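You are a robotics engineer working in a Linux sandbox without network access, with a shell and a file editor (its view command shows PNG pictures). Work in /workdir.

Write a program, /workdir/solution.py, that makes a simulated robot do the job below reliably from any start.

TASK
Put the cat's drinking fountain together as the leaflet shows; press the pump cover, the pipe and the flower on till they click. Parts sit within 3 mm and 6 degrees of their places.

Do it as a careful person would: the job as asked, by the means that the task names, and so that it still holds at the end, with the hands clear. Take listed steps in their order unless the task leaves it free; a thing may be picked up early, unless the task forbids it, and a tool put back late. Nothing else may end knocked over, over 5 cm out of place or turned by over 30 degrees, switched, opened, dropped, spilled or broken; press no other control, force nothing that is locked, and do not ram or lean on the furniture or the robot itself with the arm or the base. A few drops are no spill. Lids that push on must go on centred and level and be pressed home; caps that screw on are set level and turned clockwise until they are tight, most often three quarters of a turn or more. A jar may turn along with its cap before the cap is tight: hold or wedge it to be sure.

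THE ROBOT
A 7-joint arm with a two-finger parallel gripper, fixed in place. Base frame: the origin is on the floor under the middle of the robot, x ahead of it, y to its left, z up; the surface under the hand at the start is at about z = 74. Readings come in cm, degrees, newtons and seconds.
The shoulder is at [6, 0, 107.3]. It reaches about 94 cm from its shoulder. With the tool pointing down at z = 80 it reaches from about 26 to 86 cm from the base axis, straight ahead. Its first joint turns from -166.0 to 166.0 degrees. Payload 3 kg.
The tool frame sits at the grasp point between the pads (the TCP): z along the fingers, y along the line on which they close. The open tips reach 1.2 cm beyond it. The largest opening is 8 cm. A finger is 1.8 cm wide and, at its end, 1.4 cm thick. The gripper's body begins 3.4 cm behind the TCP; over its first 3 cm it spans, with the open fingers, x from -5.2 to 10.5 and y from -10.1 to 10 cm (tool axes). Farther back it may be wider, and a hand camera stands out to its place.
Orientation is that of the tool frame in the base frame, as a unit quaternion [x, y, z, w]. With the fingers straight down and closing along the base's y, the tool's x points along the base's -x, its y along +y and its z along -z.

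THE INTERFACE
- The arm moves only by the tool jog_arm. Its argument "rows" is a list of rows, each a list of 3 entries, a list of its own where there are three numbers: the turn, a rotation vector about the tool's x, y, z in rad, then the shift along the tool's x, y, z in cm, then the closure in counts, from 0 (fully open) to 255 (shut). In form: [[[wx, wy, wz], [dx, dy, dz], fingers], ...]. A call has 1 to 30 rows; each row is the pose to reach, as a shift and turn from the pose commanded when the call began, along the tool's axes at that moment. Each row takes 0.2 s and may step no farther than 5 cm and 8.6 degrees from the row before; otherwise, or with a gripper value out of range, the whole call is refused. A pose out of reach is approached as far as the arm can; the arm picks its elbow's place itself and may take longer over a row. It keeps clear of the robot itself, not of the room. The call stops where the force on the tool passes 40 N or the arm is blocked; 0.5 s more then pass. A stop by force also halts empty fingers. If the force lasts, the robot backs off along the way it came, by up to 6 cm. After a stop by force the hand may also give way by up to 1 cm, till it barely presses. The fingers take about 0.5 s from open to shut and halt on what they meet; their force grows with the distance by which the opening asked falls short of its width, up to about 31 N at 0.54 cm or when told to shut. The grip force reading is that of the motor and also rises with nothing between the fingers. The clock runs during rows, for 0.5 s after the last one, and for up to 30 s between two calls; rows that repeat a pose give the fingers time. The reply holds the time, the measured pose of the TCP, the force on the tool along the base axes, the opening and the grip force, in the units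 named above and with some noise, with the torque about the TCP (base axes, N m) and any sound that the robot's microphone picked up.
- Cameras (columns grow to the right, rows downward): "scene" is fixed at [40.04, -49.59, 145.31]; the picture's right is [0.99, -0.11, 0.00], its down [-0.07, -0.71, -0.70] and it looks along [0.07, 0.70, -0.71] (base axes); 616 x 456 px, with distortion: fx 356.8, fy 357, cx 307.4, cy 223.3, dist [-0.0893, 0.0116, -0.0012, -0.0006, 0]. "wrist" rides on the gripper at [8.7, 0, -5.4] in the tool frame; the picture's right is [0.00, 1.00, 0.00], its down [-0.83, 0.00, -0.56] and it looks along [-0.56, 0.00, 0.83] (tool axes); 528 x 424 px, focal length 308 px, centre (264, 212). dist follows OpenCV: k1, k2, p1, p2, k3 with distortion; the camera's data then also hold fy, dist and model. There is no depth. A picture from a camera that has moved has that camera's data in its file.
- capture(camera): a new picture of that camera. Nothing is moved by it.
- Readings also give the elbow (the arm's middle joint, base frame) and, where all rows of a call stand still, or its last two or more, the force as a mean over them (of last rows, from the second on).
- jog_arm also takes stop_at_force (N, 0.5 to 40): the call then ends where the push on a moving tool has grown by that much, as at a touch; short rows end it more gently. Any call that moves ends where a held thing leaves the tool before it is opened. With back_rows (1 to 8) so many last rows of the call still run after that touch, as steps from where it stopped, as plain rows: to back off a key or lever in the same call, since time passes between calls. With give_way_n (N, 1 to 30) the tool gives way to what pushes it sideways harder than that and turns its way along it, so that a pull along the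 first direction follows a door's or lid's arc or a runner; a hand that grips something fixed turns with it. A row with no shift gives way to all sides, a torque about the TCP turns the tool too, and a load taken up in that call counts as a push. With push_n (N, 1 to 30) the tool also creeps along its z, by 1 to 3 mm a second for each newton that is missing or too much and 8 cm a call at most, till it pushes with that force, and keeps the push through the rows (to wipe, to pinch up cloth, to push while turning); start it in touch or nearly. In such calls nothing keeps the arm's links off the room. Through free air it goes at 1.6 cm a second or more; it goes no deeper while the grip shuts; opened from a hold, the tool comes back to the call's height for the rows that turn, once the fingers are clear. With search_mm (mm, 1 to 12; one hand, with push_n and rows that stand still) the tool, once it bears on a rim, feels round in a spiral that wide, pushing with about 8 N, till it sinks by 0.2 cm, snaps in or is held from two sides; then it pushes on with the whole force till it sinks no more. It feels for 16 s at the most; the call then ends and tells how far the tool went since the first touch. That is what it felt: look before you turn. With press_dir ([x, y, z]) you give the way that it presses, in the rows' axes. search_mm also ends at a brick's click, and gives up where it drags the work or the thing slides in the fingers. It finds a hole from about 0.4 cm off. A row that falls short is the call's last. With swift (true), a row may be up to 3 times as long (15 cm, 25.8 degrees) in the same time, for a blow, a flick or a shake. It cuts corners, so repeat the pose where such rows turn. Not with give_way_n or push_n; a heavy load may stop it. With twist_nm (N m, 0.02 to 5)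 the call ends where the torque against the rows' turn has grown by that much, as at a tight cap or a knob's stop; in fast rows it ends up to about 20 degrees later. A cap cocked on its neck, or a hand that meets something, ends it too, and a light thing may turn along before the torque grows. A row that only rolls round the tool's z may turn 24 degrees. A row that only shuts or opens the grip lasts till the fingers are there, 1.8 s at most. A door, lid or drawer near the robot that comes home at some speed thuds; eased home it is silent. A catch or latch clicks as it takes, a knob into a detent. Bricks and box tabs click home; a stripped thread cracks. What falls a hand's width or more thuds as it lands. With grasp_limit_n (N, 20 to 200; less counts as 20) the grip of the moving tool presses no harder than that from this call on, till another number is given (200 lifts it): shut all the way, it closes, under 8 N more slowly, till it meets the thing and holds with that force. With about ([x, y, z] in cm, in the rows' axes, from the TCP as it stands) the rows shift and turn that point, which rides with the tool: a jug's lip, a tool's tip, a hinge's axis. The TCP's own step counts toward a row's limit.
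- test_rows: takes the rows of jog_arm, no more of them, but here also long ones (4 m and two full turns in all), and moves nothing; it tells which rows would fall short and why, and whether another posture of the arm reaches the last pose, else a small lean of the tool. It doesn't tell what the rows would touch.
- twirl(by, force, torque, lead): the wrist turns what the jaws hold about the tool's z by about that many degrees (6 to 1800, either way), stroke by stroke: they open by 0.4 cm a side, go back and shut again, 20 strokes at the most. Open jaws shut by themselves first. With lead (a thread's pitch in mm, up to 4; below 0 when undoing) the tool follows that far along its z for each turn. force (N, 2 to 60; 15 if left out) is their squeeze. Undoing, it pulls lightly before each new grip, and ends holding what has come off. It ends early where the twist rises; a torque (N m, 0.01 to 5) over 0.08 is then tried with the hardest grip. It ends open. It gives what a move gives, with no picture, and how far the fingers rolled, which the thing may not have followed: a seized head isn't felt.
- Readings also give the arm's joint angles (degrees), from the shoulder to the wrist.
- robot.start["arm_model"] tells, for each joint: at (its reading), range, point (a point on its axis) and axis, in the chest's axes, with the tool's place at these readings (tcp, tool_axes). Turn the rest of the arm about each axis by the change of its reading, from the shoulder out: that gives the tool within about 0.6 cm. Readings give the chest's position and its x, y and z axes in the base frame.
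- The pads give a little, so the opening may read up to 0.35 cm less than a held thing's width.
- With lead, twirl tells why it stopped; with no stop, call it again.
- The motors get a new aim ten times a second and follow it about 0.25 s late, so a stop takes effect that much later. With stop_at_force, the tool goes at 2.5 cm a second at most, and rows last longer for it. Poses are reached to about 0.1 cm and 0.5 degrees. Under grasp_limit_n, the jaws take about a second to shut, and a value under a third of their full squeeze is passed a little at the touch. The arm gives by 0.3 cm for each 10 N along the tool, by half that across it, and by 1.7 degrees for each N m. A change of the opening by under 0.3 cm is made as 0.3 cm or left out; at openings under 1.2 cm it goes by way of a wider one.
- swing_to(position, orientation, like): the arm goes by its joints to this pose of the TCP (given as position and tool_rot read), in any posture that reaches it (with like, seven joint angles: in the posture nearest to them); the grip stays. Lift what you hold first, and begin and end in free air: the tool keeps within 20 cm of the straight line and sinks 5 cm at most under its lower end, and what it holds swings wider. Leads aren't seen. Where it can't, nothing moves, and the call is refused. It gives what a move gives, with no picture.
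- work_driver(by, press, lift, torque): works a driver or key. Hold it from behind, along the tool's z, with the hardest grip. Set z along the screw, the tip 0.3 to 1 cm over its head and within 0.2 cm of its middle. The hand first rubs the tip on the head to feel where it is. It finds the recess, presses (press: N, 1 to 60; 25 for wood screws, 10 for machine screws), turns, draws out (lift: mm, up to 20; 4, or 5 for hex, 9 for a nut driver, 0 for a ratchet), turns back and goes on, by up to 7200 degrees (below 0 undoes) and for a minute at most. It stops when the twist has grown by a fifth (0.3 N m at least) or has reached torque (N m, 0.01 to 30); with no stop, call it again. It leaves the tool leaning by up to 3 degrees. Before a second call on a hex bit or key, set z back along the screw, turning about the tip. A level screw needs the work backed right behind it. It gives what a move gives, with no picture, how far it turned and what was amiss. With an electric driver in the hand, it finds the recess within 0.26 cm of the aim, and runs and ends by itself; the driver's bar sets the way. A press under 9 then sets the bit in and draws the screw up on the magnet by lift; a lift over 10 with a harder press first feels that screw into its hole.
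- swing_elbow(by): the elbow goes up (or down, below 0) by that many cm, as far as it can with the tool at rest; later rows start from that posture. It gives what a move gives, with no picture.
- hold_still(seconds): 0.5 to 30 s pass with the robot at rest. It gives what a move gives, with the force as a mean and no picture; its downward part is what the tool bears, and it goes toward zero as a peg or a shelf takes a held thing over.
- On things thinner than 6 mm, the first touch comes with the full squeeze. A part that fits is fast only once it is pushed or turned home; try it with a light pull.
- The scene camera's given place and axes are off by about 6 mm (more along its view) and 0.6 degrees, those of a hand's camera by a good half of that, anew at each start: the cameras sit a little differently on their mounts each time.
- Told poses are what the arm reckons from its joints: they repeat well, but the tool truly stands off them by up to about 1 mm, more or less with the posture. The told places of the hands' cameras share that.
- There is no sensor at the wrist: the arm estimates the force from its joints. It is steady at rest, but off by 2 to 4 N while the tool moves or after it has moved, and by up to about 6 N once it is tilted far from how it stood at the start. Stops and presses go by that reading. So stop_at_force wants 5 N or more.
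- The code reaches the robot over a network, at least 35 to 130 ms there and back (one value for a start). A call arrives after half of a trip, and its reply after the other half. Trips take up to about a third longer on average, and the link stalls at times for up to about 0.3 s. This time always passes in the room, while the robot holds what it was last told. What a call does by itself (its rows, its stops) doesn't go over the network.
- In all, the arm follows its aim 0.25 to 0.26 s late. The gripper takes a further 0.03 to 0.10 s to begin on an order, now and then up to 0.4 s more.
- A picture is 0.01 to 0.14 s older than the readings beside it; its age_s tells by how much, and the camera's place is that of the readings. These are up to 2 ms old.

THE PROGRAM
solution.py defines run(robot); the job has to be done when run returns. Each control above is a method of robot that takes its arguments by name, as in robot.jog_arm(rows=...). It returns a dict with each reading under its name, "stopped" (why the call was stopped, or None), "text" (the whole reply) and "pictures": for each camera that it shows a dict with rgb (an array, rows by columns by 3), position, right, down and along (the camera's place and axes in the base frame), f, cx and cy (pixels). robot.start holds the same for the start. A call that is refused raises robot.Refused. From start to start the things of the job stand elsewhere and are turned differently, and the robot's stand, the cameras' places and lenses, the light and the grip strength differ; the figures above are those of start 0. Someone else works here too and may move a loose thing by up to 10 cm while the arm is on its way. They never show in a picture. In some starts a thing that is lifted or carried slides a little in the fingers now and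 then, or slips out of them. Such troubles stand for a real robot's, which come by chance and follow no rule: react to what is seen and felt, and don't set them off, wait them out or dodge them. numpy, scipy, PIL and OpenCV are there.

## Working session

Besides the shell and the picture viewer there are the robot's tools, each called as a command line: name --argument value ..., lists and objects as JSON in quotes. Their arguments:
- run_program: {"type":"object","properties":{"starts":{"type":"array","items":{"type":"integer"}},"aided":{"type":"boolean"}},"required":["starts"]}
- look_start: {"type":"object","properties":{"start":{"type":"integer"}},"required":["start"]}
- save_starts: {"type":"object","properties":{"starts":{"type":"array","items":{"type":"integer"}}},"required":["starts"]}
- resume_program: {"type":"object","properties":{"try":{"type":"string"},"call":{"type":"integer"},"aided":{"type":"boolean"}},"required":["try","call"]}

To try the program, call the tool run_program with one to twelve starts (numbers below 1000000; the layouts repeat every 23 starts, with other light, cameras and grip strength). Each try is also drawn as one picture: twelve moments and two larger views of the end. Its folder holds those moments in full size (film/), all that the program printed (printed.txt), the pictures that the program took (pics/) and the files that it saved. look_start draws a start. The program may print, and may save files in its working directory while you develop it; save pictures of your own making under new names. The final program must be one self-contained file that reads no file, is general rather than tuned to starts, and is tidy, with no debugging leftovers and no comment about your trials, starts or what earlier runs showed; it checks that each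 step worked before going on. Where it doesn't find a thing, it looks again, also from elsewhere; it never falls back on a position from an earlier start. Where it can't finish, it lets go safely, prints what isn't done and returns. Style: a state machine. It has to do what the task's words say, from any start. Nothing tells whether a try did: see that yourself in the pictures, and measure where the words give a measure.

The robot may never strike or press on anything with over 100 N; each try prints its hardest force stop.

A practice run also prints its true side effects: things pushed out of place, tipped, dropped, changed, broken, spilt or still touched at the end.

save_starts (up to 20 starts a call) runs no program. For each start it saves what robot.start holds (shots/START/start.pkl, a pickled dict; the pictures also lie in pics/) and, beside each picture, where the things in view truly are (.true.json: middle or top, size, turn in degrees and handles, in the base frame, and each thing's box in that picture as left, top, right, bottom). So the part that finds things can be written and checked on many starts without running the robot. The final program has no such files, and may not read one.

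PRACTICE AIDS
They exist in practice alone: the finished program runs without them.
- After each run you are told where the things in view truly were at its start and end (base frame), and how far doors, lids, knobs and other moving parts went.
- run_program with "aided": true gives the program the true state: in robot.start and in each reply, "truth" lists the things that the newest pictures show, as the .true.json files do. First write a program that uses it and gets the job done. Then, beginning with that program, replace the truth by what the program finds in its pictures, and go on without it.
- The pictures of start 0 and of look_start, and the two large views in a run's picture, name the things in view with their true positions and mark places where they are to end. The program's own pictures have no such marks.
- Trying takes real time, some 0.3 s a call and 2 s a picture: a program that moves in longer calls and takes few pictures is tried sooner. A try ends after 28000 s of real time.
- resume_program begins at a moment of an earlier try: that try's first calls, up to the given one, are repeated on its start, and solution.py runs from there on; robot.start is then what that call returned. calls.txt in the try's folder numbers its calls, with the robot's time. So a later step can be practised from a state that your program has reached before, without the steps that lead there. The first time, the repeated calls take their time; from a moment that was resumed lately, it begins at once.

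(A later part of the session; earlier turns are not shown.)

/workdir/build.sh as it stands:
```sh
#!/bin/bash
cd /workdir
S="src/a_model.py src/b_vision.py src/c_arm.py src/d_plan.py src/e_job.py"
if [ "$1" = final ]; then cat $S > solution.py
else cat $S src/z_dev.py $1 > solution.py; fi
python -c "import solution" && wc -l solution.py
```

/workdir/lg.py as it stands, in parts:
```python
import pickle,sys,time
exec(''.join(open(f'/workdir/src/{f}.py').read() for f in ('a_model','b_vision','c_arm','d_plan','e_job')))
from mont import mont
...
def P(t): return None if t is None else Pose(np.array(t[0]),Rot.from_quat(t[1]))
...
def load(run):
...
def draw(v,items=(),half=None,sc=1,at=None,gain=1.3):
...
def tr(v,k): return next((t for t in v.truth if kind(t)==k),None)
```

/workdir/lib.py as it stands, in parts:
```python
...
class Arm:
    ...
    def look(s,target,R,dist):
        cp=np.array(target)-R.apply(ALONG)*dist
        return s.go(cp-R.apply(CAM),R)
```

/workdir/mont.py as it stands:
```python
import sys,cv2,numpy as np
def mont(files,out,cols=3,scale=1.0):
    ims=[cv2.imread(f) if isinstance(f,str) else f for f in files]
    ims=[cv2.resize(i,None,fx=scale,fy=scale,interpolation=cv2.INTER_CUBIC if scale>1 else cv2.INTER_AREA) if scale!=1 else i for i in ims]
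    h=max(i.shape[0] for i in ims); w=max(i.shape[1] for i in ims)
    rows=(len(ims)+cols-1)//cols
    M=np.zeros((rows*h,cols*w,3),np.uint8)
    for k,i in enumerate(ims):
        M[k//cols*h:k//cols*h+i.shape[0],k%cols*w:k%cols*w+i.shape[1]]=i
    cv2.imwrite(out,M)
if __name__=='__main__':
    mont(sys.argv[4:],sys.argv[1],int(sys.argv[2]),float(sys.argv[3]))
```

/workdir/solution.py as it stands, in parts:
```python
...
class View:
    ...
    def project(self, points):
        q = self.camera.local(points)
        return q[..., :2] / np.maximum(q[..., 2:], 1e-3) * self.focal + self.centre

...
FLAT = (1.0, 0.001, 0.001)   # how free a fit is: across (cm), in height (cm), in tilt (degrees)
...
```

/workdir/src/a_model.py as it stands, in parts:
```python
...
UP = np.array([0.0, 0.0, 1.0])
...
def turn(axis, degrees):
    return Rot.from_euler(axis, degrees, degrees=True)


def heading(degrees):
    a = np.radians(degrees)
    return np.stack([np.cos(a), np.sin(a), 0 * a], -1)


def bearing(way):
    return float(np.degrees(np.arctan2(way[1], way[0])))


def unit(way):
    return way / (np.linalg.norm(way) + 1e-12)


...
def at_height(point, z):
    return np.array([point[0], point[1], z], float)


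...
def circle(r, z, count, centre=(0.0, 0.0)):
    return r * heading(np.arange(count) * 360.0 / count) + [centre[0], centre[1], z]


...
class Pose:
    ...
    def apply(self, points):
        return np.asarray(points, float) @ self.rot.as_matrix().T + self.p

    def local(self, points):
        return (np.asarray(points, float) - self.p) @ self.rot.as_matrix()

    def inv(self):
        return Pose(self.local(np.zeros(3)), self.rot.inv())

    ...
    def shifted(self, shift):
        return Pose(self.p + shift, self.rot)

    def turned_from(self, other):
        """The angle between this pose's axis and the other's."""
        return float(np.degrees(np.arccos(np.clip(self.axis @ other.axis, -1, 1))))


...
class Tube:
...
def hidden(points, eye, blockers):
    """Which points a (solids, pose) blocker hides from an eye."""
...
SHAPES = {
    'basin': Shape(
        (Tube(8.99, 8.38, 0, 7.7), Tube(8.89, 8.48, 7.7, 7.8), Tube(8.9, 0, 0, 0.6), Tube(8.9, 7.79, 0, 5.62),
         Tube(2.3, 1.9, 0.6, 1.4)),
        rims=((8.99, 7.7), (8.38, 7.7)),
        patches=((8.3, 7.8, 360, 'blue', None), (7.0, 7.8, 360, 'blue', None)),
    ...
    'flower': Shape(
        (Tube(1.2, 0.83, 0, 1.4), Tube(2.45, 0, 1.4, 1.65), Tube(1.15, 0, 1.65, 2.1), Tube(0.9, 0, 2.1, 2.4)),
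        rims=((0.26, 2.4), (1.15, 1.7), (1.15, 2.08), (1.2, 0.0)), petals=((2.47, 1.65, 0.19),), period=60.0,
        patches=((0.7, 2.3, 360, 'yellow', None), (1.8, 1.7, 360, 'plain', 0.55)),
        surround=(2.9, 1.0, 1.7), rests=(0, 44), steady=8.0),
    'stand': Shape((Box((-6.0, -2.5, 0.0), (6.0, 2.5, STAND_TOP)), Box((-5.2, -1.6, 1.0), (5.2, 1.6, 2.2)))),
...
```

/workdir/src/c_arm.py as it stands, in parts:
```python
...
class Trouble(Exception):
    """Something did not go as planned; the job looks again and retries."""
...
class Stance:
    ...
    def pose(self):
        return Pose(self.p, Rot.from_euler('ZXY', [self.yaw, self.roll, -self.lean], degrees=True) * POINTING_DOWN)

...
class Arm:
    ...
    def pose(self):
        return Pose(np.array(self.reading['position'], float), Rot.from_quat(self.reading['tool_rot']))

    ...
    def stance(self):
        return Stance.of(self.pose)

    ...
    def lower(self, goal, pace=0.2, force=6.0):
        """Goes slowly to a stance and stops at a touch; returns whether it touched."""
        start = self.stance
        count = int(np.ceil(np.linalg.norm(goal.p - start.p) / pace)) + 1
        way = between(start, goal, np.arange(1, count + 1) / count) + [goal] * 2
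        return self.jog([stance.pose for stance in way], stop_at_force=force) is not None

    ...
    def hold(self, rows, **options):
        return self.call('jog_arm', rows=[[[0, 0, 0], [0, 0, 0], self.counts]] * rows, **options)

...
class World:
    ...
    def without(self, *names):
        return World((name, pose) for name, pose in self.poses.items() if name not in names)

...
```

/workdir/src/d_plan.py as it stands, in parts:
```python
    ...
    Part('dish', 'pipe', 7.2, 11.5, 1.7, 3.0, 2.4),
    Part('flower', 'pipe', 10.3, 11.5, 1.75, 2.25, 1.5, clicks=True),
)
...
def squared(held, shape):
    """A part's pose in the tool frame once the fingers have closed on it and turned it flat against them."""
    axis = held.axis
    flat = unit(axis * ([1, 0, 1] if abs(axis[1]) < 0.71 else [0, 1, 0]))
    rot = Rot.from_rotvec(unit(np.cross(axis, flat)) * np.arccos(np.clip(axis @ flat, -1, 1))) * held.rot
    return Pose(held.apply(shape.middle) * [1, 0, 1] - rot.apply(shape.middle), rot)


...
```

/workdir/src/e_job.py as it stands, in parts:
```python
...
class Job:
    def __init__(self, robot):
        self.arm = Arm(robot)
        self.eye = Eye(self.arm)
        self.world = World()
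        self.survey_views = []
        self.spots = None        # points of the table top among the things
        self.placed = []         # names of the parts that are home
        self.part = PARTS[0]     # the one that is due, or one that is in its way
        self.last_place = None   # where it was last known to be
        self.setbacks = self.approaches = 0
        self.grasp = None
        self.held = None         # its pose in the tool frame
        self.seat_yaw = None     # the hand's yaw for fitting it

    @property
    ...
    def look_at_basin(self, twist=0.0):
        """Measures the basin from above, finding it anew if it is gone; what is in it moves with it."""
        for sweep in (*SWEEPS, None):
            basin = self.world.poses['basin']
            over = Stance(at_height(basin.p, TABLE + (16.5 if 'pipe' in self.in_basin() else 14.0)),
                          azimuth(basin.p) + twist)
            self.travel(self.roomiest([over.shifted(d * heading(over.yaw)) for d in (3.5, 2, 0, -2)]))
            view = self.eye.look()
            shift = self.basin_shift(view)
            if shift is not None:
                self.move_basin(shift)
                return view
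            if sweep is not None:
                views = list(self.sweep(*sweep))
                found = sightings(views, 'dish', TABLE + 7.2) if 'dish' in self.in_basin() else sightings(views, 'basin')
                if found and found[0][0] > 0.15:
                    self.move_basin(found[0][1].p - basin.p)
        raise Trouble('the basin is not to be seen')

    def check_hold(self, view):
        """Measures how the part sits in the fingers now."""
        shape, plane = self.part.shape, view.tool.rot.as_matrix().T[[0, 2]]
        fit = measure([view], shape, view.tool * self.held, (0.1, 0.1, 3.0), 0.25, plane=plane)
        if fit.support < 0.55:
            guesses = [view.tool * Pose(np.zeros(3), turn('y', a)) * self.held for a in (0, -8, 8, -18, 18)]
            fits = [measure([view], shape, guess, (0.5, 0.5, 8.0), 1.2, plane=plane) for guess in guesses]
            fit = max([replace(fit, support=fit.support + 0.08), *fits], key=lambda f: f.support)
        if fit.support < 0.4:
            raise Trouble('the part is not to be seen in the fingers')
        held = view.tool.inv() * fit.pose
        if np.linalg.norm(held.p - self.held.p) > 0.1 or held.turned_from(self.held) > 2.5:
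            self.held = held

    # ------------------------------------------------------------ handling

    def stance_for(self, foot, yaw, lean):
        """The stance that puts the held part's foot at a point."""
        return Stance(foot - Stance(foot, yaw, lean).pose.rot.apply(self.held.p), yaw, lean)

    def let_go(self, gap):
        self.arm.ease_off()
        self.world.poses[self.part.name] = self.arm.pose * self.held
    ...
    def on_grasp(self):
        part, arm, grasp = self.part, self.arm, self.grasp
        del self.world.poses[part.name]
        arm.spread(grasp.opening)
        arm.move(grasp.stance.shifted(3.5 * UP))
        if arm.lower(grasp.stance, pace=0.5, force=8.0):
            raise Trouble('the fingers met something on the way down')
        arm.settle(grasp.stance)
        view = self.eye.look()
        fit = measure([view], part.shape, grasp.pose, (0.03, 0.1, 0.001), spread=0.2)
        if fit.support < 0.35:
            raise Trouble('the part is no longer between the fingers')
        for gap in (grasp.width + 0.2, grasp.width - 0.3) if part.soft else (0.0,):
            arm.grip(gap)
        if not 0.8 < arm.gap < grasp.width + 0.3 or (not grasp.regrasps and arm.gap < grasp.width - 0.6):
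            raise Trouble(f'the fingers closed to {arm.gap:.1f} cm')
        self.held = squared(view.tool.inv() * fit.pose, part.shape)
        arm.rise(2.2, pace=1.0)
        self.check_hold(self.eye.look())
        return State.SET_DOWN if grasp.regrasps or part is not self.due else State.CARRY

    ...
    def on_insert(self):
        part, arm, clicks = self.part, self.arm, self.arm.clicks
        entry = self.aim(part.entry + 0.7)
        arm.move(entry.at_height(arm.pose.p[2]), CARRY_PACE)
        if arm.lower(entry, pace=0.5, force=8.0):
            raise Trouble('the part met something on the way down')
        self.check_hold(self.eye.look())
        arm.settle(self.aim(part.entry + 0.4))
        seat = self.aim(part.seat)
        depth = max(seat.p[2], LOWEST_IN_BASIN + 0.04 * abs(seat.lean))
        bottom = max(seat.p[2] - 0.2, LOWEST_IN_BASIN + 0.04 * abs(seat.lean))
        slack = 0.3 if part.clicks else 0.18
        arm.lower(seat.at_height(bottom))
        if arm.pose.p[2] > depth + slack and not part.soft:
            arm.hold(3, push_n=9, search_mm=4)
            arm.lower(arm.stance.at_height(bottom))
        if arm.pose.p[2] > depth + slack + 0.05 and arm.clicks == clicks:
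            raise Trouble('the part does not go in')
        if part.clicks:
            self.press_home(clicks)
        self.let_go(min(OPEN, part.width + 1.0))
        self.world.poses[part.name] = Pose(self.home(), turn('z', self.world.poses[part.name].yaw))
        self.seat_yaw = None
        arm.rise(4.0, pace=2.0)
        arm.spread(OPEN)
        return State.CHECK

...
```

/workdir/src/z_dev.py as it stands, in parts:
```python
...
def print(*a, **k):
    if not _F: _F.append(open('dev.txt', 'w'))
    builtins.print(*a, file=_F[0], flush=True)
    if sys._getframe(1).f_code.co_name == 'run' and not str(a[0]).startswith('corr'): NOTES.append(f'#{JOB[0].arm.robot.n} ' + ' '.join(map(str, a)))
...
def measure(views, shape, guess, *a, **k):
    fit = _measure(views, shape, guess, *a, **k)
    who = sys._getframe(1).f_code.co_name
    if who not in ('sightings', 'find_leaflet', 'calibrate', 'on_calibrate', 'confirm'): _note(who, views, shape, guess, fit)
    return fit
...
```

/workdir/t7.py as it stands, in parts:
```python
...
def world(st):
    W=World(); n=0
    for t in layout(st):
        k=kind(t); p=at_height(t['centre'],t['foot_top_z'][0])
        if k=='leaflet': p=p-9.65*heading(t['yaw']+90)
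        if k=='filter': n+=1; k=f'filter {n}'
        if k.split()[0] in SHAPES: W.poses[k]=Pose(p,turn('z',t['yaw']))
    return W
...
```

```bash
cd /workdir && cut -c1-200 runs/022_start5/dev.txt | tail -n +231; echo; cut -c1-170 runs/022_start4/dev.txt | head -75
```

```text
    #363 t604 {'stop_at_force': 8.0} [62.58, 3.44, 76.95] F[0.5, 0.3, 2.2] gap 4.58 0.2 []
  [365] on_grasp dish sup 1.00 d [-0.   -0.01  0.01] tilt 0.0 tool [-0.   -0.03  2.86] err [-0.04  0.01  0.01] ttilt 0
  [368] check_hold dish sup 1.00 d [ 0.   -0.02  0.  ] tilt 0.0 tool [-0.   -0.02  2.85] err [ 0.03  0.06 -0.  ] ttilt 0
on_carry dish #368 t608 cpu31
  [372] check_hold dish sup 1.00 d [-0.01 -0.02  0.  ] tilt 0.2 tool [-0.   -0.02  2.85] err [ 0.03  0.02 -0.03] ttilt 0
  [372] basin_shift basin sup 0.67 d [-0.01  0.01  0.  ] tilt 0.0 tool [ 2.96  0.04 16.32] err [-0.02  0.02  0.  ] ttilt 0
on_insert dish #372 t616 cpu32
    #374 t619 {'stop_at_force': 8.0} [58.12, -19.34, 89.02] F[0.3, 0.2, 0.4] gap 2.94 34.4 []
  [375] check_hold dish sup 1.00 d [-0.01 -0.02  0.  ] tilt 0.2 tool [-0.   -0.02  2.85] err [ 0.02 -0.04  0.  ] ttilt 0
    #378 t628 {'stop_at_force': 6.0} [58.14, -19.28, 84.05] F[-1.4, 0.6, 3.6] gap 2.94 33.8 ["stopped in row 28: the force on the tool changed by as much as was asked; the commanded pose now lies on t
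on_check dish #380 t631 cpu32
  [382] basin_shift dish sup 1.00 d [ 0.03  0.02 -0.  ] tilt 0.1 tool [ 3.41 -0.03  9.27] err [ 0.04  0.01 -0.  ] ttilt 0
  [382] on_check dish sup 1.00 d [-0. -0. -0.] tilt 0.1 tool [ 3.41 -0.03  9.27] err [ 0.04  0.01 -0.  ] ttilt 0
  [382] on_check pipe sup 0.91 d [-0.07  0.    0.  ] tilt 0.0 tool [ 3.47 -0.05 11.17] err [-0.02  0.01 -0.02] ttilt 0
on_next dish #382 t632 cpu32
on_approach flower #382 t632 cpu32
  [384] on_find flower sup 0.78 d [0.03 0.07 0.  ] tilt 0.0 tool [-0.    0.13 13.  ] err [-0.   -0.02  0.  ] ttilt 0
on_grasp flower #384 t634 cpu32 grasp [ 72.55 -32.63  76.95  -0.06   0.     0.  ] n0
    #386 t639 {'stop_at_force': 8.0} [67.13, -39.07, 77.02] F[0.2, 0.7, 1.4] gap 3.88 0.1 []
  [390] on_grasp flower sup 0.70 d [-0.2  -0.04  0.  ] tilt 0.0 tool [ 0.18 -0.15  2.93] err [0.   0.05 0.  ] ttilt 0
  [393] check_hold flower sup 0.81 d [-0.13  0.01  0.13] tilt 2.0 tool [ 0.29 -0.06  2.81] err [-0.11  0.06  0.15] ttilt 0
on_carry flower #393 t646 cpu32
  [397] check_hold flower sup 0.80 d [ 0.07 -0.03 -0.05] tilt 2.5 tool [ 0.21 -0.06  2.86] err [-0.13  0.07  0.15] ttilt 0
  [397] basin_shift dish sup 1.00 d [-0.02  0.01  0.  ] tilt 0.0 tool [0.14 0.05 9.11] err [0.02 0.02 0.  ] ttilt 0
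on_insert flower #397 t653 cpu33
    #399 t656 {'stop_at_force': 8.0} [58.47, -19.35, 88.95] F[0.6, 0.3, 1.7] gap 2.13 34.1 []
  [400] check_hold flower sup 0.81 d [ 0.06 -0.03 -0.05] tilt 1.0 tool [ 0.22 -0.07  2.86] err [-0.06  0.04  0.11] ttilt 2
    #404 t661 {'stop_at_force': 6.0} [58.5, -19.41, 88.33] F[0.3, -0.7, -0.6] gap 2.13 33.8 ["stopped in row 6: the force on the tool changed by as much as was asked; the commanded pose now lies on th
    #405 t678 {'push_n': 9, 'search_mm': 4} [58.12, -18.97, 87.37] F[0.1, -3.4, 9.0] gap 2.13 34.2 ['the tool went since the first touch: [-0.39, 0.47, 0.0]']
    #406 t680 {'stop_at_force': 6.0} [58.17, -19.05, 87.28] F[0.3, -1.4, 1.6] gap 2.13 33.6 ['heard: snap', "stopped in row 5: the force on the tool changed by as much as was asked; the commanded pose
on_check flower #408 t683 cpu33
  [410] basin_shift dish sup 1.00 d [-0.22  0.12  0.01] tilt 0.0 tool [3.72 0.   9.29] err [0.02 0.03 0.  ] ttilt 0
  [410] on_check flower sup 0.73 d [ 0.09 -0.07  0.  ] tilt 0.0 tool [ 3.68 -0.07  6.19] err [ 0.05 -0.04  0.  ] ttilt 0
on_next flower #410 t684 cpu33
on_finish flower #410 t684 cpu33
The fountain is assembled.
corr [ 0.31 -0.18 -0.95] [-0.15 -0.01  0.02] white [-0.   -0.03] [ 0.3  -0.39]

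on_survey pump #0 t0 cpu0
    #2 t2 {'by': 30} [41.68, -23.11, 100.39] F[-1.0, -0.2, 0.4] gap 7.99 0.0 ['out of reach, approached as far as the arm can: row 1']
on_calibrate pump #15 t20 cpu11
  [26] basin_shift basin sup 0.93 d [-0.05  0.05 -0.  ] tilt 0.0 tool [ 3.59  0.03 13.86] err [-0.08 -0.13 -0.  ] ttilt 0
on_next pump #26 t55 cpu12
on_approach pump #26 t55 cpu12
  [28] on_find pump sup 0.81 d [-0.08 -0.    0.  ] tilt 0.0 tool [ 2.96  0.03 12.29] err [-0.08 -0.13 -0.02] ttilt 0
on_grasp pump #28 t60 cpu13 grasp [ 83.46  39.9   76.59 -20.05  14.     0.  ] n1
    #30 t65 {'stop_at_force': 8.0} [70.09, 53.57, 76.54] F[-1.3, 1.4, 0.4] gap 4.69 0.1 []
  [32] on_grasp pump sup 0.80 d [-0.06 -0.01 -0.04] tilt 0.0 tool [0.57 0.01 2.6 ] err [-0.14 -0.13 -0.07] ttilt 0
  [35] check_hold pump sup 0.76 d [ 0.09  0.03 -0.03] tilt 0.4 tool [ 0.48 -0.    2.65] err [-0.04 -0.12 -0.12] ttilt 0
on_set_down pump #35 t69 cpu14
  [38] check_hold pump sup 0.75 d [-0.01 -0.    0.  ] tilt 0.4 tool [ 0.49 -0.    2.65] err [-0.01 -0.11 -0.1 ] ttilt 0
    #40 t78 {'stop_at_force': 6.0} [63.85, 48.57, 76.64] F[-1.6, 1.1, 0.6] gap 3.5 26.7 []
on_approach pump #42 t81 cpu14
  [44] on_find pump sup 0.73 d [ 0.03 -0.04  0.  ] tilt 0.0 tool [ 0.01 -0.04 13.52] err [ 0.02 -0.15 -0.02] ttilt 0
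on_grasp pump #44 t83 cpu14 grasp [75.66 39.92 77.5   0.04  0.    0.  ] n0
    #46 t88 {'stop_at_force': 8.0} [63.98, 48.55, 77.49] F[-1.6, 1.1, 1.7] gap 5.18 0.0 []
  [50] on_grasp pump sup 0.80 d [-0.01  0.01 -0.01] tilt 0.0 tool [0.05 0.03 3.5 ] err [ 0.01 -0.14 -0.04] ttilt 0
  [53] check_hold pump sup 0.81 d [ 0.02 -0.01 -0.  ] tilt 0.3 tool [ 0.04 -0.02  3.5 ] err [-0.01 -0.13 -0.02] ttilt 0
on_carry pump #53 t95 cpu14
  [57] check_hold pump sup 0.80 d [ 0.01 -0.   -0.  ] tilt 0.6 tool [ 0.03 -0.01  3.5 ] err [-0.16 -0.11 -0.01] ttilt 0
  [57] basin_shift basin sup 0.93 d [-0.02  0.03  0.  ] tilt 0.0 tool [ 0.1   0.   13.32] err [-0.1  -0.11  0.  ] ttilt 0
on_insert pump #57 t103 cpu14
    #59 t108 {'stop_at_force': 8.0} [61.48, 15.75, 79.62] F[-1.0, 0.9, 0.4] gap 3.46 27.1 []
  [60] check_hold pump sup 0.84 d [ 0.02 -0.01 -0.01] tilt 0.5 tool [ 0.03 -0.02  3.51] err [-0.15 -0.07  0.  ] ttilt 0
    #64 t114 {'stop_at_force': 6.0} [61.54, 15.77, 78.59] F[-1.7, 1.1, 0.0] gap 3.46 27.6 []
on_check pump #66 t117 cpu14
  [68] basin_shift basin sup 0.94 d [ 0.01 -0.01  0.  ] tilt 0.0 tool [ 3.34 -0.03 14.03] err [-0.07 -0.14  0.  ] ttilt 0
  [68] on_check pump sup 0.70 d [-0.02 -0.08  0.  ] tilt 0.0 tool [ 3.39 -0.1  13.43] err [-0.09 -0.12 -0.02] ttilt 0
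on_next pump #68 t119 cpu15
on_approach impeller #68 t119 cpu15
  [70] on_find impeller sup 0.49 d [-0.07  0.05  0.  ] tilt 0.0 tool [ 0.03  0.15 13.37] err [ 0.04 -0.15  0.  ] ttilt 0
  [70] recognise impeller sup 0.49 d [-0.07  0.05  0.  ] tilt 0.0 tool [ 0.03  0.15 13.37] err [ 0.04 -0.15  0.  ] ttilt 0
on_grasp impeller #70 t122 cpu17 grasp [65.15 41.83 77.5  19.93  0.    0.  ] n0
    #72 t129 {'stop_at_force': 8.0} [54.54, 43.42, 77.47] F[-0.3, 0.5, 1.3] gap 3.7 0.0 []
  [76] on_grasp impeller sup 0.79 d [-0.02  0.03  0.03] tilt 0.0 tool [-0.04  0.04  3.44] err [ 0.02 -0.12  0.03] ttilt 0
  [79] check_hold impeller sup 0.78 d [ 0.01  0.02 -0.  ] tilt 0.6 tool [-0.06  0.01  3.44] err [-0.01 -0.12  0.03] ttilt 0
on_carry impeller #79 t135 cpu17
  [83] check_hold impeller sup 0.75 d [ 0.07  0.02 -0.05] tilt 0.7 tool [-0.11  0.    3.49] err [ 0.02 -0.1  -0.04] ttilt 1
  [83] basin_shift basin sup 0.90 d [-0.01  0.04 -0.  ] tilt 0.0 tool [-0.08  0.09 13.15] err [-0.08 -0.11 -0.  ] ttilt 0
on_insert impeller #83 t143 cpu17
    #85 t148 {'stop_at_force': 8.0} [61.45, 15.65, 81.94] F[-2.0, -0.5, 0.8] gap 1.95 27.0 []
  [86] check_hold impeller sup 0.75 d [-0.03  0.01  0.05] tilt 1.3 tool [-0.01  0.02  3.39] err [-0.14 -0.03  0.03] ttilt 0
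    #88 t154 {'stop_at_force': 6.0} [61.49, 15.71, 79.09] F[-1.3, -0.3, 1.7] gap 1.95 27.0 ["stopped in row 17: the force on the tool changed by as much as was asked; the
on_check impeller #90 t157 cpu18
  [92] basin_shift basin sup 0.93 d [ 0.    0.03 -0.  ] tilt 0.0 tool [ 3.57 -0.05 14.02] err [-0.07 -0.11 -0.  ] ttilt 0
  [92] on_check impeller sup 0.72 d [ 0.04 -0.02  0.  ] tilt 0.0 tool [ 3.56 -0.15 12.42] err [-0.05 -0.11  0.  ] ttilt 0
on_next impeller #92 t158 cpu18
on_approach cover #92 t158 cpu18
  [94] on_find cover sup 0.88 d [-0.05  0.05 -0.  ] tilt 0.0 tool [-0.01  0.01 11.82] err [-0.07 -0.06  0.04] ttilt 0
on_grasp cover #94 t162 cpu19 grasp [72.14 18.46 75.9   9.95  0.    0.  ] n0
    #96 t166 {'stop_at_force': 8.0} [74.42, 22.88, 75.92] F[-1.0, 0.2, 1.8] gap 5.21 0.1 []
  [100] on_grasp cover sup 0.08 d [0.   0.04 0.01] tilt 0.0 tool [0.02 0.02 1.91] err [-0.07 -0.02  0.06] ttilt 0
cover: the part is no longer between the fingers
on_recover cover #100 t170 cpu19
on_approach cover #101 t172 cpu19
on_search cover #101 t172 cpu19
  [103] recognise cover sup 0.88 d [ 0.05  0.05 -0.  ] tilt 0.0 tool [-8.34 -0.07 20.79] err [-0.06 -0.08  0.04] ttilt 0
  [105] recognise cover sup 0.86 d [ 0.02  0.01 -0.  ] tilt 0.0 tool [-2.36  0.11 11.6 ] err [-0.05 -0.07  0.04] ttilt 0
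on_approach cover #105 t178 cpu23
  [107] on_find cover sup 0.90 d [-0.02 -0.01 -0.  ] tilt 0.0 tool [ 0.08  0.01 11.87] err [-0.06 -0.07  0.04] ttilt 0
on_grasp cover #107 t182 cpu24 grasp [72.14 18.44 75.9  10.    0.    0.  ] n0
    #109 t187 {'stop_at_force': 8.0} [74.45, 22.84, 75.82] F[-1.4, 0.6, 1.2] gap 5.21 0.2 []
  [113] on_grasp cover sup 0.06 d [ 0.13  0.02 -0.03] tilt 0.0 tool [-0.11 -0.03  1.91] err [ 0.07 -0.06  0.01] ttilt 0
cover: the part is no longer between the fingers
on_recover cover #113 t190 cpu24
on_approach cover #114 t193 cpu24
on_search cover #114 t193 cpu24
  [116] recognise cover sup 0.85 d [ 0.05  0.04 -0.  ] tilt 0.0 tool [-8.33 -0.06 20.71] err [-0.07 -0.07  0.04] ttilt 0
  [118] recognise cover sup 0.88 d [-0.01 -0.   -0.  ] tilt 0.0 tool [-2.32  0.02 11.66] err [-0.08 -0.07  0.04] ttilt 0
on_approach cover #118 t198 cpu27
  [120] on_find cover sup 0.87 d [ 0.01  0.02 -0.  ] tilt 0.0 tool [-0.01 -0.02 11.98] err [-0.07 -0.06  0.04] ttilt 0
on_grasp cover #120 t203 cpu29 grasp [72.15 18.46 75.9   9.99  0.    0.  ] n0
    #122 t207 {'stop_at_force': 8.0} [74.46, 22.79, 75.96] F[-1.2, 0.8, 1.6] gap 5.21 0.0 []
```

View /workdir/runs/022_start5/film.png

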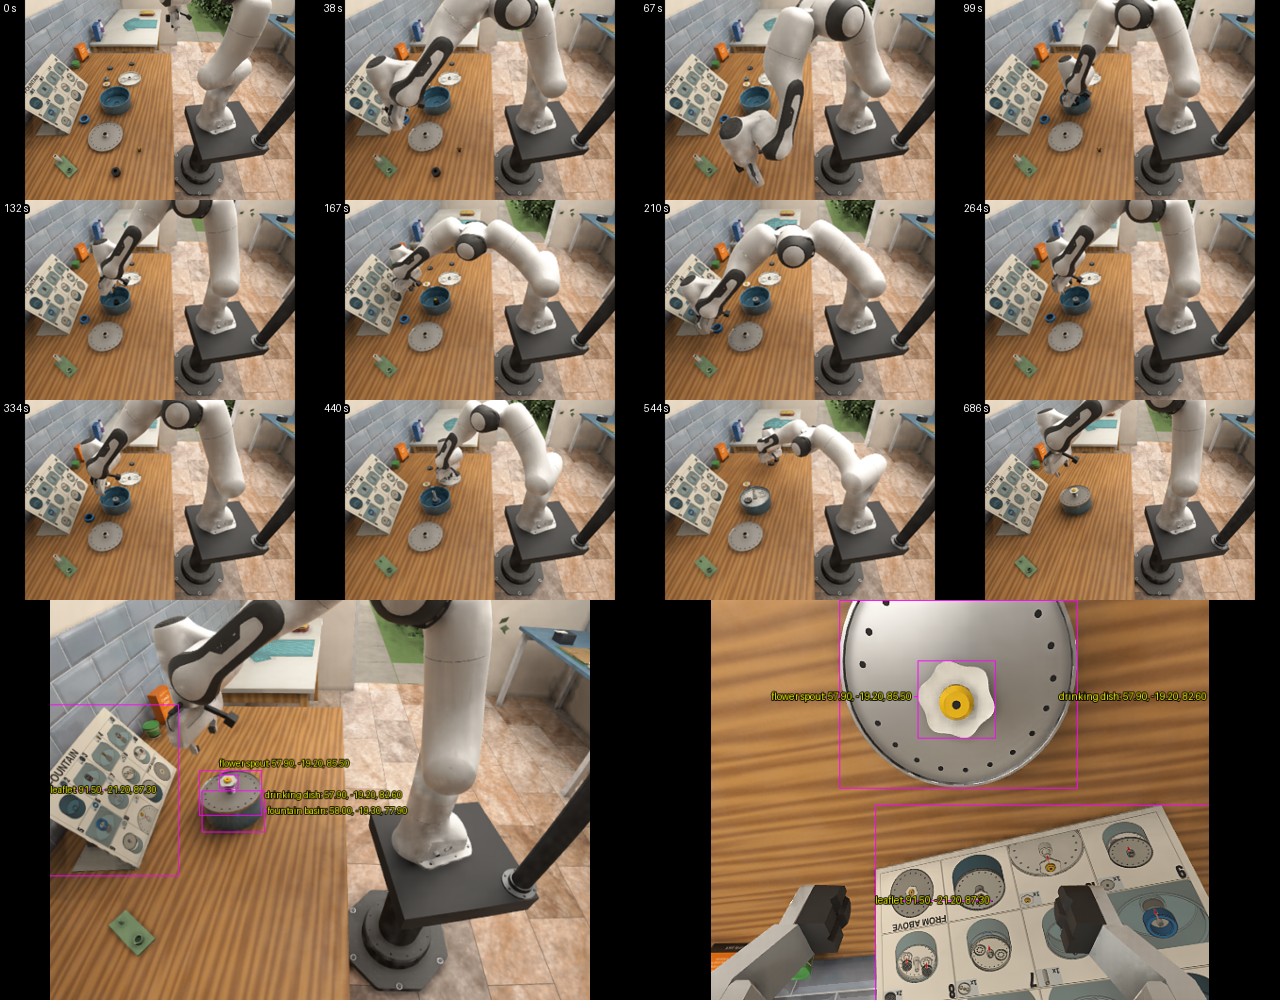

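```bash
cd /workdir && cat > t9.py <<'E'
from lg import *
L,V=load('022_start4'); L5,V5=load('022_start5')
def fits(L,n): return [(e[2],P(e[5])) for e in L if e[0]=='fit' and e[3]==n][:1]
ims=[draw(V[n],fits(L,n),half=130,sc=1.6,at=V[n].tool.apply([0,0,1])) for n in (100,113)]+[draw(V[100],(),half=130,sc=1.6,at=V[100].tool.apply([0,0,1]))]
ims+=[draw(V5[n],fits(L5,n),half=130,sc=1.6,at=V5[n].tool.apply([0,0,1])) for n in (92,132,136,390,393,400)]
mont(ims,'/tmp/m.png',3)
E
python t9.py
```

```text
(no output)
```

View /tmp/m.png

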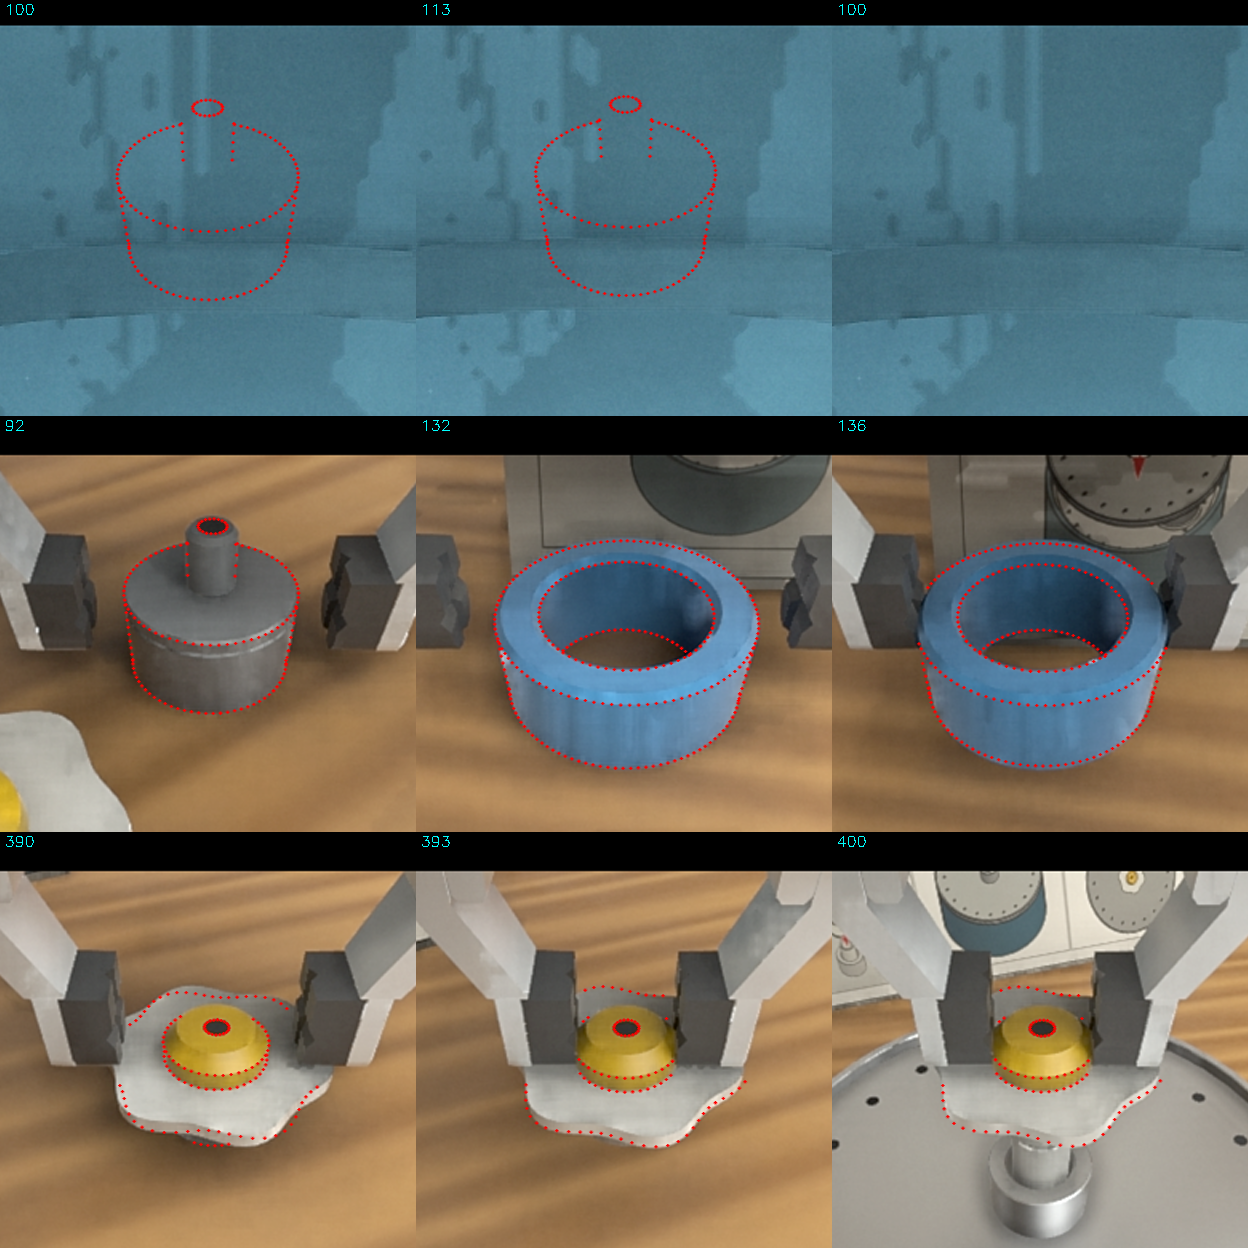

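```bash
cd /workdir && cat > t9.py <<'E'
from lg import *
L,V=load('022_start5')
def fit(n,who): return [P(e[5]) for e in L if e[0]=='fit' and e[3]==n and e[1]==who][0]
ims=[]
for n,who in ((384,'on_find'),(390,'on_grasp'),(410,'on_check')):
    v=V[n]; pose=fit(n,who)
    A=np.arange(0,360,0.5); R=np.arange(0.8,3.2,0.01)
    pts=R[:,None,None]*heading(A)[None]+1.65*UP
    uv=v.project(pose.apply(pts)).astype(np.float32)
    im=cv2.remap(v.rgb[:,:,::-1].copy(),uv[...,0],uv[...,1],cv2.INTER_CUBIC)
    for r in (1.0,1.5,2.0,2.2,2.4,2.6,2.8): cv2.line(im,(0,int((r-.8)*100)),(8,int((r-.8)*100)),(0,255,0)); cv2.putText(im,str(r),(10,int((r-.8)*100)+4),0,0.35,(0,255,0))
    for a in A[::8]: cv2.circle(im,(int(a*2),int((2.47+0.19*np.cos(np.radians(6*a))-.8)*100)),1,(0,0,255),-1)
    print(bearing(pose.local(v.camera.p)))
    ims.append(im)
mont(ims,'/tmp/m.png',1,1.5)
E
python t9.py
```

```text
102.54219293327083
91.51757560557078
37.49918409795181
```

View /tmp/m.png

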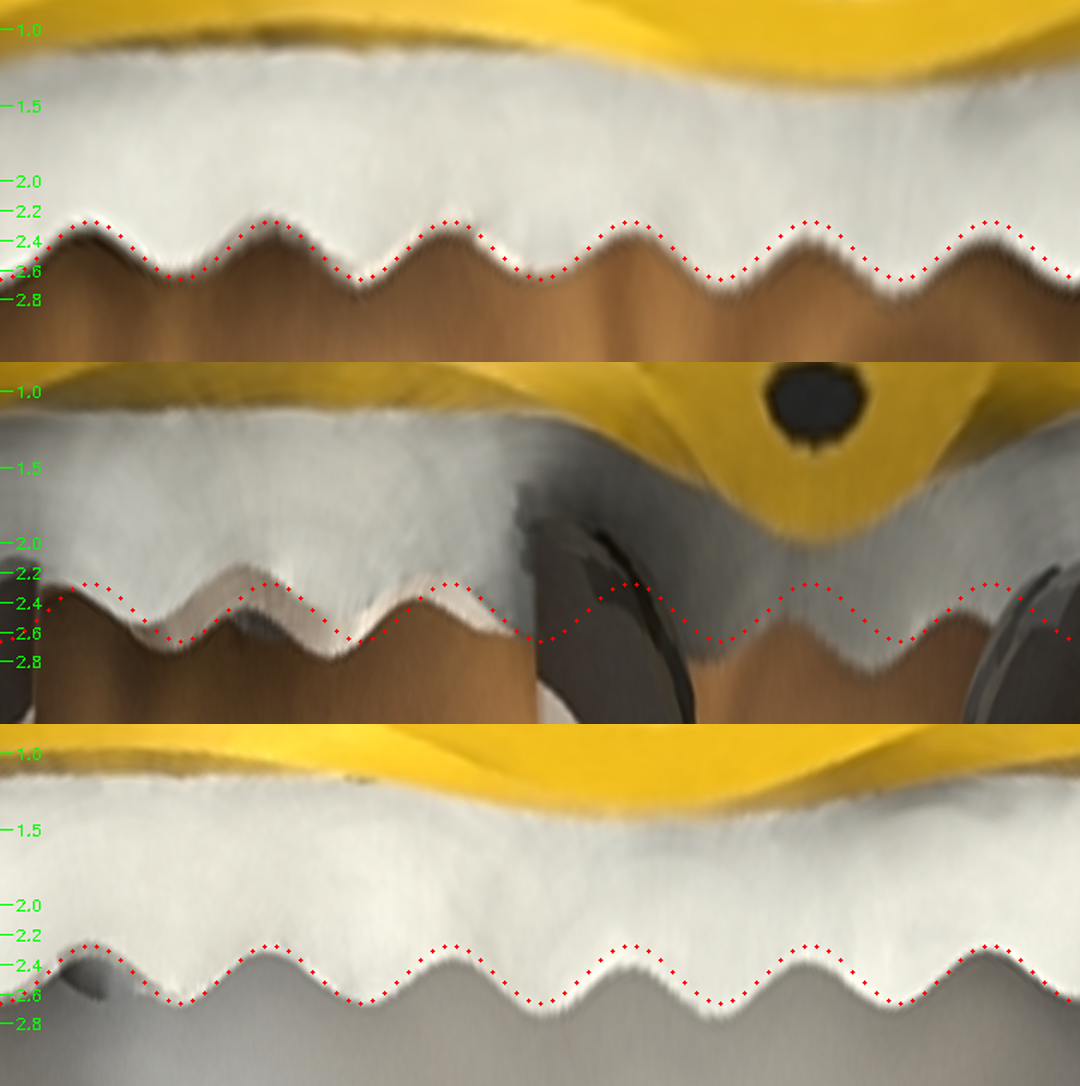

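```bash
cd /workdir && cat > t9.py <<'E'
from lg import *
L,V=load('022_start5')
def fit(n,who): return [P(e[5]) for e in L if e[0]=='fit' and e[3]==n and e[1]==who][0]
items=[(384,'on_find'),(390,'on_grasp'),(410,'on_check'),(92,None),(86,None)]
s0=SHAPES['flower']
def shape(q):
    return replace(s0, solids=(Tube(1.2,0.83,0,q[3]),Tube(2.3,0,q[3],q[2]),Tube(q[4],0,q[2],q[6]),Tube(0.85,0,q[6],2.4)), rims=((0.26,2.4),(q[4],q[5]),(q[4],q[6])), petals=((q[0],q[2],q[1]),))
for q in ([2.5,0.2,1.8,1.5,1.17,1.7,2.08],[2.5,0.2,1.75,1.5,1.17,1.7,2.08],[2.5,0.2,1.85,1.5,1.17,1.7,2.08],[2.52,0.19,1.8,1.5,1.2,1.8,2.12],[2.52,0.19,1.8,1.5,1.15,1.68,2.08]):
    s=shape(q); out=[]; ims=[]
    for n,who in items:
        g=fit(n,who) if who else fit(384,'on_find')
        f=measure([V[n]],s,g,FLAT,0.3); t=tr(V[n],'flower')
        out.append(f"{f.support:.2f} {f.pose.p[:2]-np.array(t['centre'][:2])}")
        ims.append((n,f.pose))
    for n in (393,397,400):
        g=fit(n,'check_hold'); f=measure([V[n]],s,g,(0.1,0.1,3),0.25); out.append(f"{f.support:.2f} {(V[n].tool.inv()*f.pose).p}"); ims.append((n,f.pose))
    print(q,*out,sep=' | ')
SHAPES['flower']=s
mont([draw(V[n],[('flower',p)],half=100,sc=2,at=p.apply(1.6*UP)) for n,p in ims if n in(390,92,393)],'/tmp/m.png',3)
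E
python t9.py
```

```text
[2.5, 0.2, 1.8, 1.5, 1.17, 1.7, 2.08] | 0.95 [-0.03  0.  ] | 0.85 [0.   0.04] | 0.83 [ 0.04 -0.04] | 0.67 [0.   0.02] | 0.95 [-0.02  0.01] | 0.78 [ 0.33 -0.06  2.87] | 0.75 [ 0.29 -0.05  2.9 ] | 0.74 [ 0.3  -0.04  2.9 ]
[2.5, 0.2, 1.75, 1.5, 1.17, 1.7, 2.08] | 0.96 [-0.01 -0.01] | 0.84 [0.02 0.04] | 0.85 [ 0.05 -0.04] | 0.78 [0.02 0.  ] | 0.94 [-0.01  0.01] | 0.79 [ 0.27 -0.05  2.89] | 0.78 [ 0.24 -0.07  2.9 ] | 0.76 [ 0.24 -0.04  2.92]
[2.5, 0.2, 1.85, 1.5, 1.17, 1.7, 2.08] | 0.95 [-0.05  0.01] | 0.75 [-0.01  0.04] | 0.75 [ 0.01 -0.02] | 0.56 [-0.    0.02] | 0.91 [-0.03  0.01] | 0.82 [ 0.36 -0.    2.88] | 0.78 [ 0.33 -0.    2.9 ] | 0.74 [ 0.35 -0.01  2.89]
[2.52, 0.19, 1.8, 1.5, 1.2, 1.8, 2.12] | 0.94 [-0.03 -0.  ] | 0.64 [-0.    0.05] | 0.60 [ 0.04 -0.04] | 0.46 [-0.02  0.06] | 0.76 [-0.01  0.  ] | 0.75 [ 0.35 -0.14  2.85] | 0.80 [ 0.3  -0.08  2.89] | 0.79 [ 0.29 -0.08  2.91]
[2.52, 0.19, 1.8, 1.5, 1.15, 1.68, 2.08] | 0.92 [-0.03  0.  ] | 0.78 [-0.01  0.04] | 0.78 [ 0.03 -0.03] | 0.76 [-0.01  0.01] | 0.83 [-0.02  0.01] | 0.79 [ 0.3  -0.09  2.88] | 0.77 [ 0.27 -0.06  2.91] | 0.74 [ 0.28 -0.08  2.9 ]
```

View /tmp/m.png

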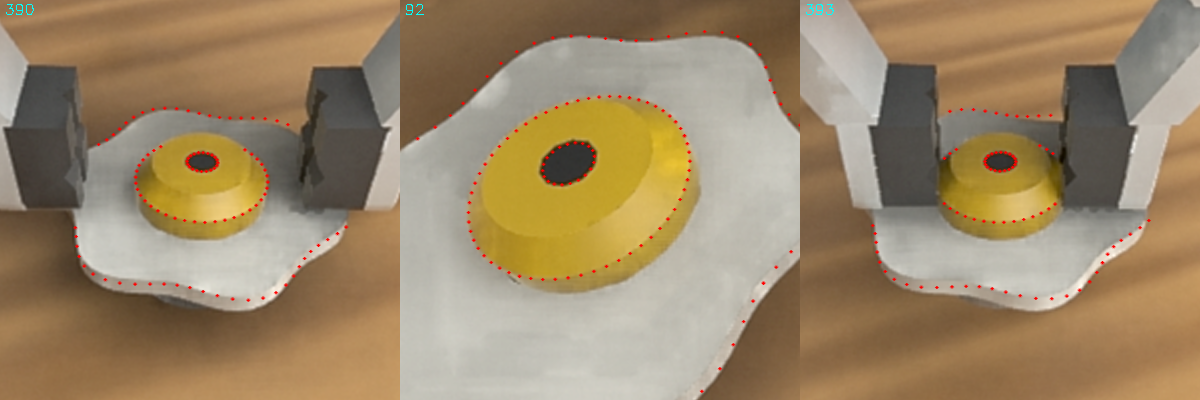

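```bash
cd /workdir && cat > ed.py <<'E'
def sub(f, a, b):
    p=f'/workdir/src/{f}.py'; s=open(p).read()
    assert s.count(a)==1, (s.count(a), a)
    open(p,'w').write(s.replace(a,b))
def block(f, start, end, b):
    p=f'/workdir/src/{f}.py'; s=open(p).read()
    assert s.count(start)==1, (s.count(start), start)
    i=s.index(start); j=s.index(end,i+len(start))
    open(p,'w').write(s[:i]+b+s[j:])
E
python - <<'E'
from ed import *
block('a_model',"        (Tube(1.2, 0.83, 0, 1.4), Tube(2.45","        patches=((0.7, 2.3",
"""        (Tube(1.2, 0.83, 0, 1.5), Tube(1.9, 0, 1.5, 1.66), Tube(2.5, 1.9, 1.5, 1.78), Tube(1.15, 0, 1.66, 2.08),
         Tube(0.85, 0, 2.08, 2.4)),
        rims=((0.26, 2.4), (1.15, 1.68), (1.16, 2.08), (1.2, 0.0)), petals=((2.5, 1.78, 0.2),), period=60.0,
""")
sub('a_model',"rests=(0, 44), steady=8.0","rests=(0, 48), steady=8.0")
sub('d_plan',"10.3, 11.5, 1.75, 2.25, 1.5","10.3, 11.5, 1.93, 2.25, 1.6")
block('e_job',"    def check_hold(self, view):","    # ------------------------------------------------------------ handling",
'''    def in_sight(self, view, pose):
        return hidden(pose.apply(self.part.shape.points), view.camera.p, self.world.blockers).mean() < 0.4

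    def check_hold(self, view):
        """Sees whether the part has slid in the fingers, and if so, how it sits now."""
        shape, blockers = self.part.shape, self.world.without('stand').blockers
        expected = self.held.shifted(self.depth_error)
        if not self.in_sight(view, view.tool * expected):
            return

        def fit_from(lean, freedom, spread):
            guess = view.tool * Pose(np.zeros(3), turn('y', lean)) * expected
            return measure([view], shape, guess, freedom, spread, blockers, view.tool.rot.as_matrix().T[[0, 2]])

        fit = fit_from(0, (0.1, 0.1, 3.0), 0.25)
        if fit.support < 0.55:
            other = max((fit_from(lean, (0.5, 0.5, 8.0), 1.2) for lean in (0, -8, 8, -18, 18)), key=lambda f: f.support)
            fit = other if other.support > fit.support + 0.08 else fit
        if fit.support < 0.35:
            raise Trouble('the part is not to be seen in the fingers')
        seen = view.tool.inv() * fit.pose
        shift = (seen.apply(shape.middle) - expected.apply(shape.middle)) * [1, 0, 1]
        ray = unit(expected.apply(shape.middle) - self.eye.mount.p)
        deeper, across = shift @ ray, np.linalg.norm(np.cross(shift, ray))
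        if across > 0.07 or abs(deeper) > 0.5 or seen.turned_from(self.held) > (1.0 if self.part.wide else 3.5):
            self.held = seen.shifted(-self.depth_error)
        else:
            self.depth_error = self.depth_error + deeper * ray

''')
sub('e_job',"        self.seat_yaw = None     # the hand's yaw for fitting it\n","        self.depth_error = None  # how far off along its line of sight the camera sees it there\n        self.seat_yaw = None     # the hand's yaw for fitting it\n")
block('e_job',"        view = self.eye.look()\n        fit = measure([view], part.shape, grasp.pose, (0.03","        for gap in (grasp.width + 0.2",
'''        view, pose = self.eye.look(), grasp.pose
        if self.in_sight(view, pose):
            fit = measure([view], part.shape, pose, (0.03, 0.1, 0.001), 0.2, self.blockers(view))
            if fit.support < 0.35:
                raise Trouble('the part is no longer between the fingers')
            pose = fit.pose
''')
sub('e_job',"        self.held = squared(view.tool.inv() * fit.pose, part.shape)\n","        self.held, self.depth_error = squared(view.tool.inv() * pose, part.shape), np.zeros(3)\n")
sub('e_job',"view.camera.p, self.world.blockers).mean() < 0.4","view.camera.p, blockers).mean() < 0.4")
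sub('e_job',"    def in_sight(self, view, pose):\n","    def in_sight(self, view, pose):\n        blockers = self.world.without('stand').blockers\n")
sub('e_job',"""        if arm.pose.p[2] > depth + slack and not part.soft:
            arm.hold(3, push_n=9, search_mm=4)
            arm.lower(arm.stance.at_height(bottom))
""","""        for feel in () if part.soft else ({}, {'search_mm': 3}):
            if arm.pose.p[2] > depth + slack and arm.clicks == clicks:
                arm.hold(6, push_n=8, **feel)
                arm.lower(arm.stance.at_height(bottom))
""")
E
./build.sh
```

```text
1905 solution.py
```

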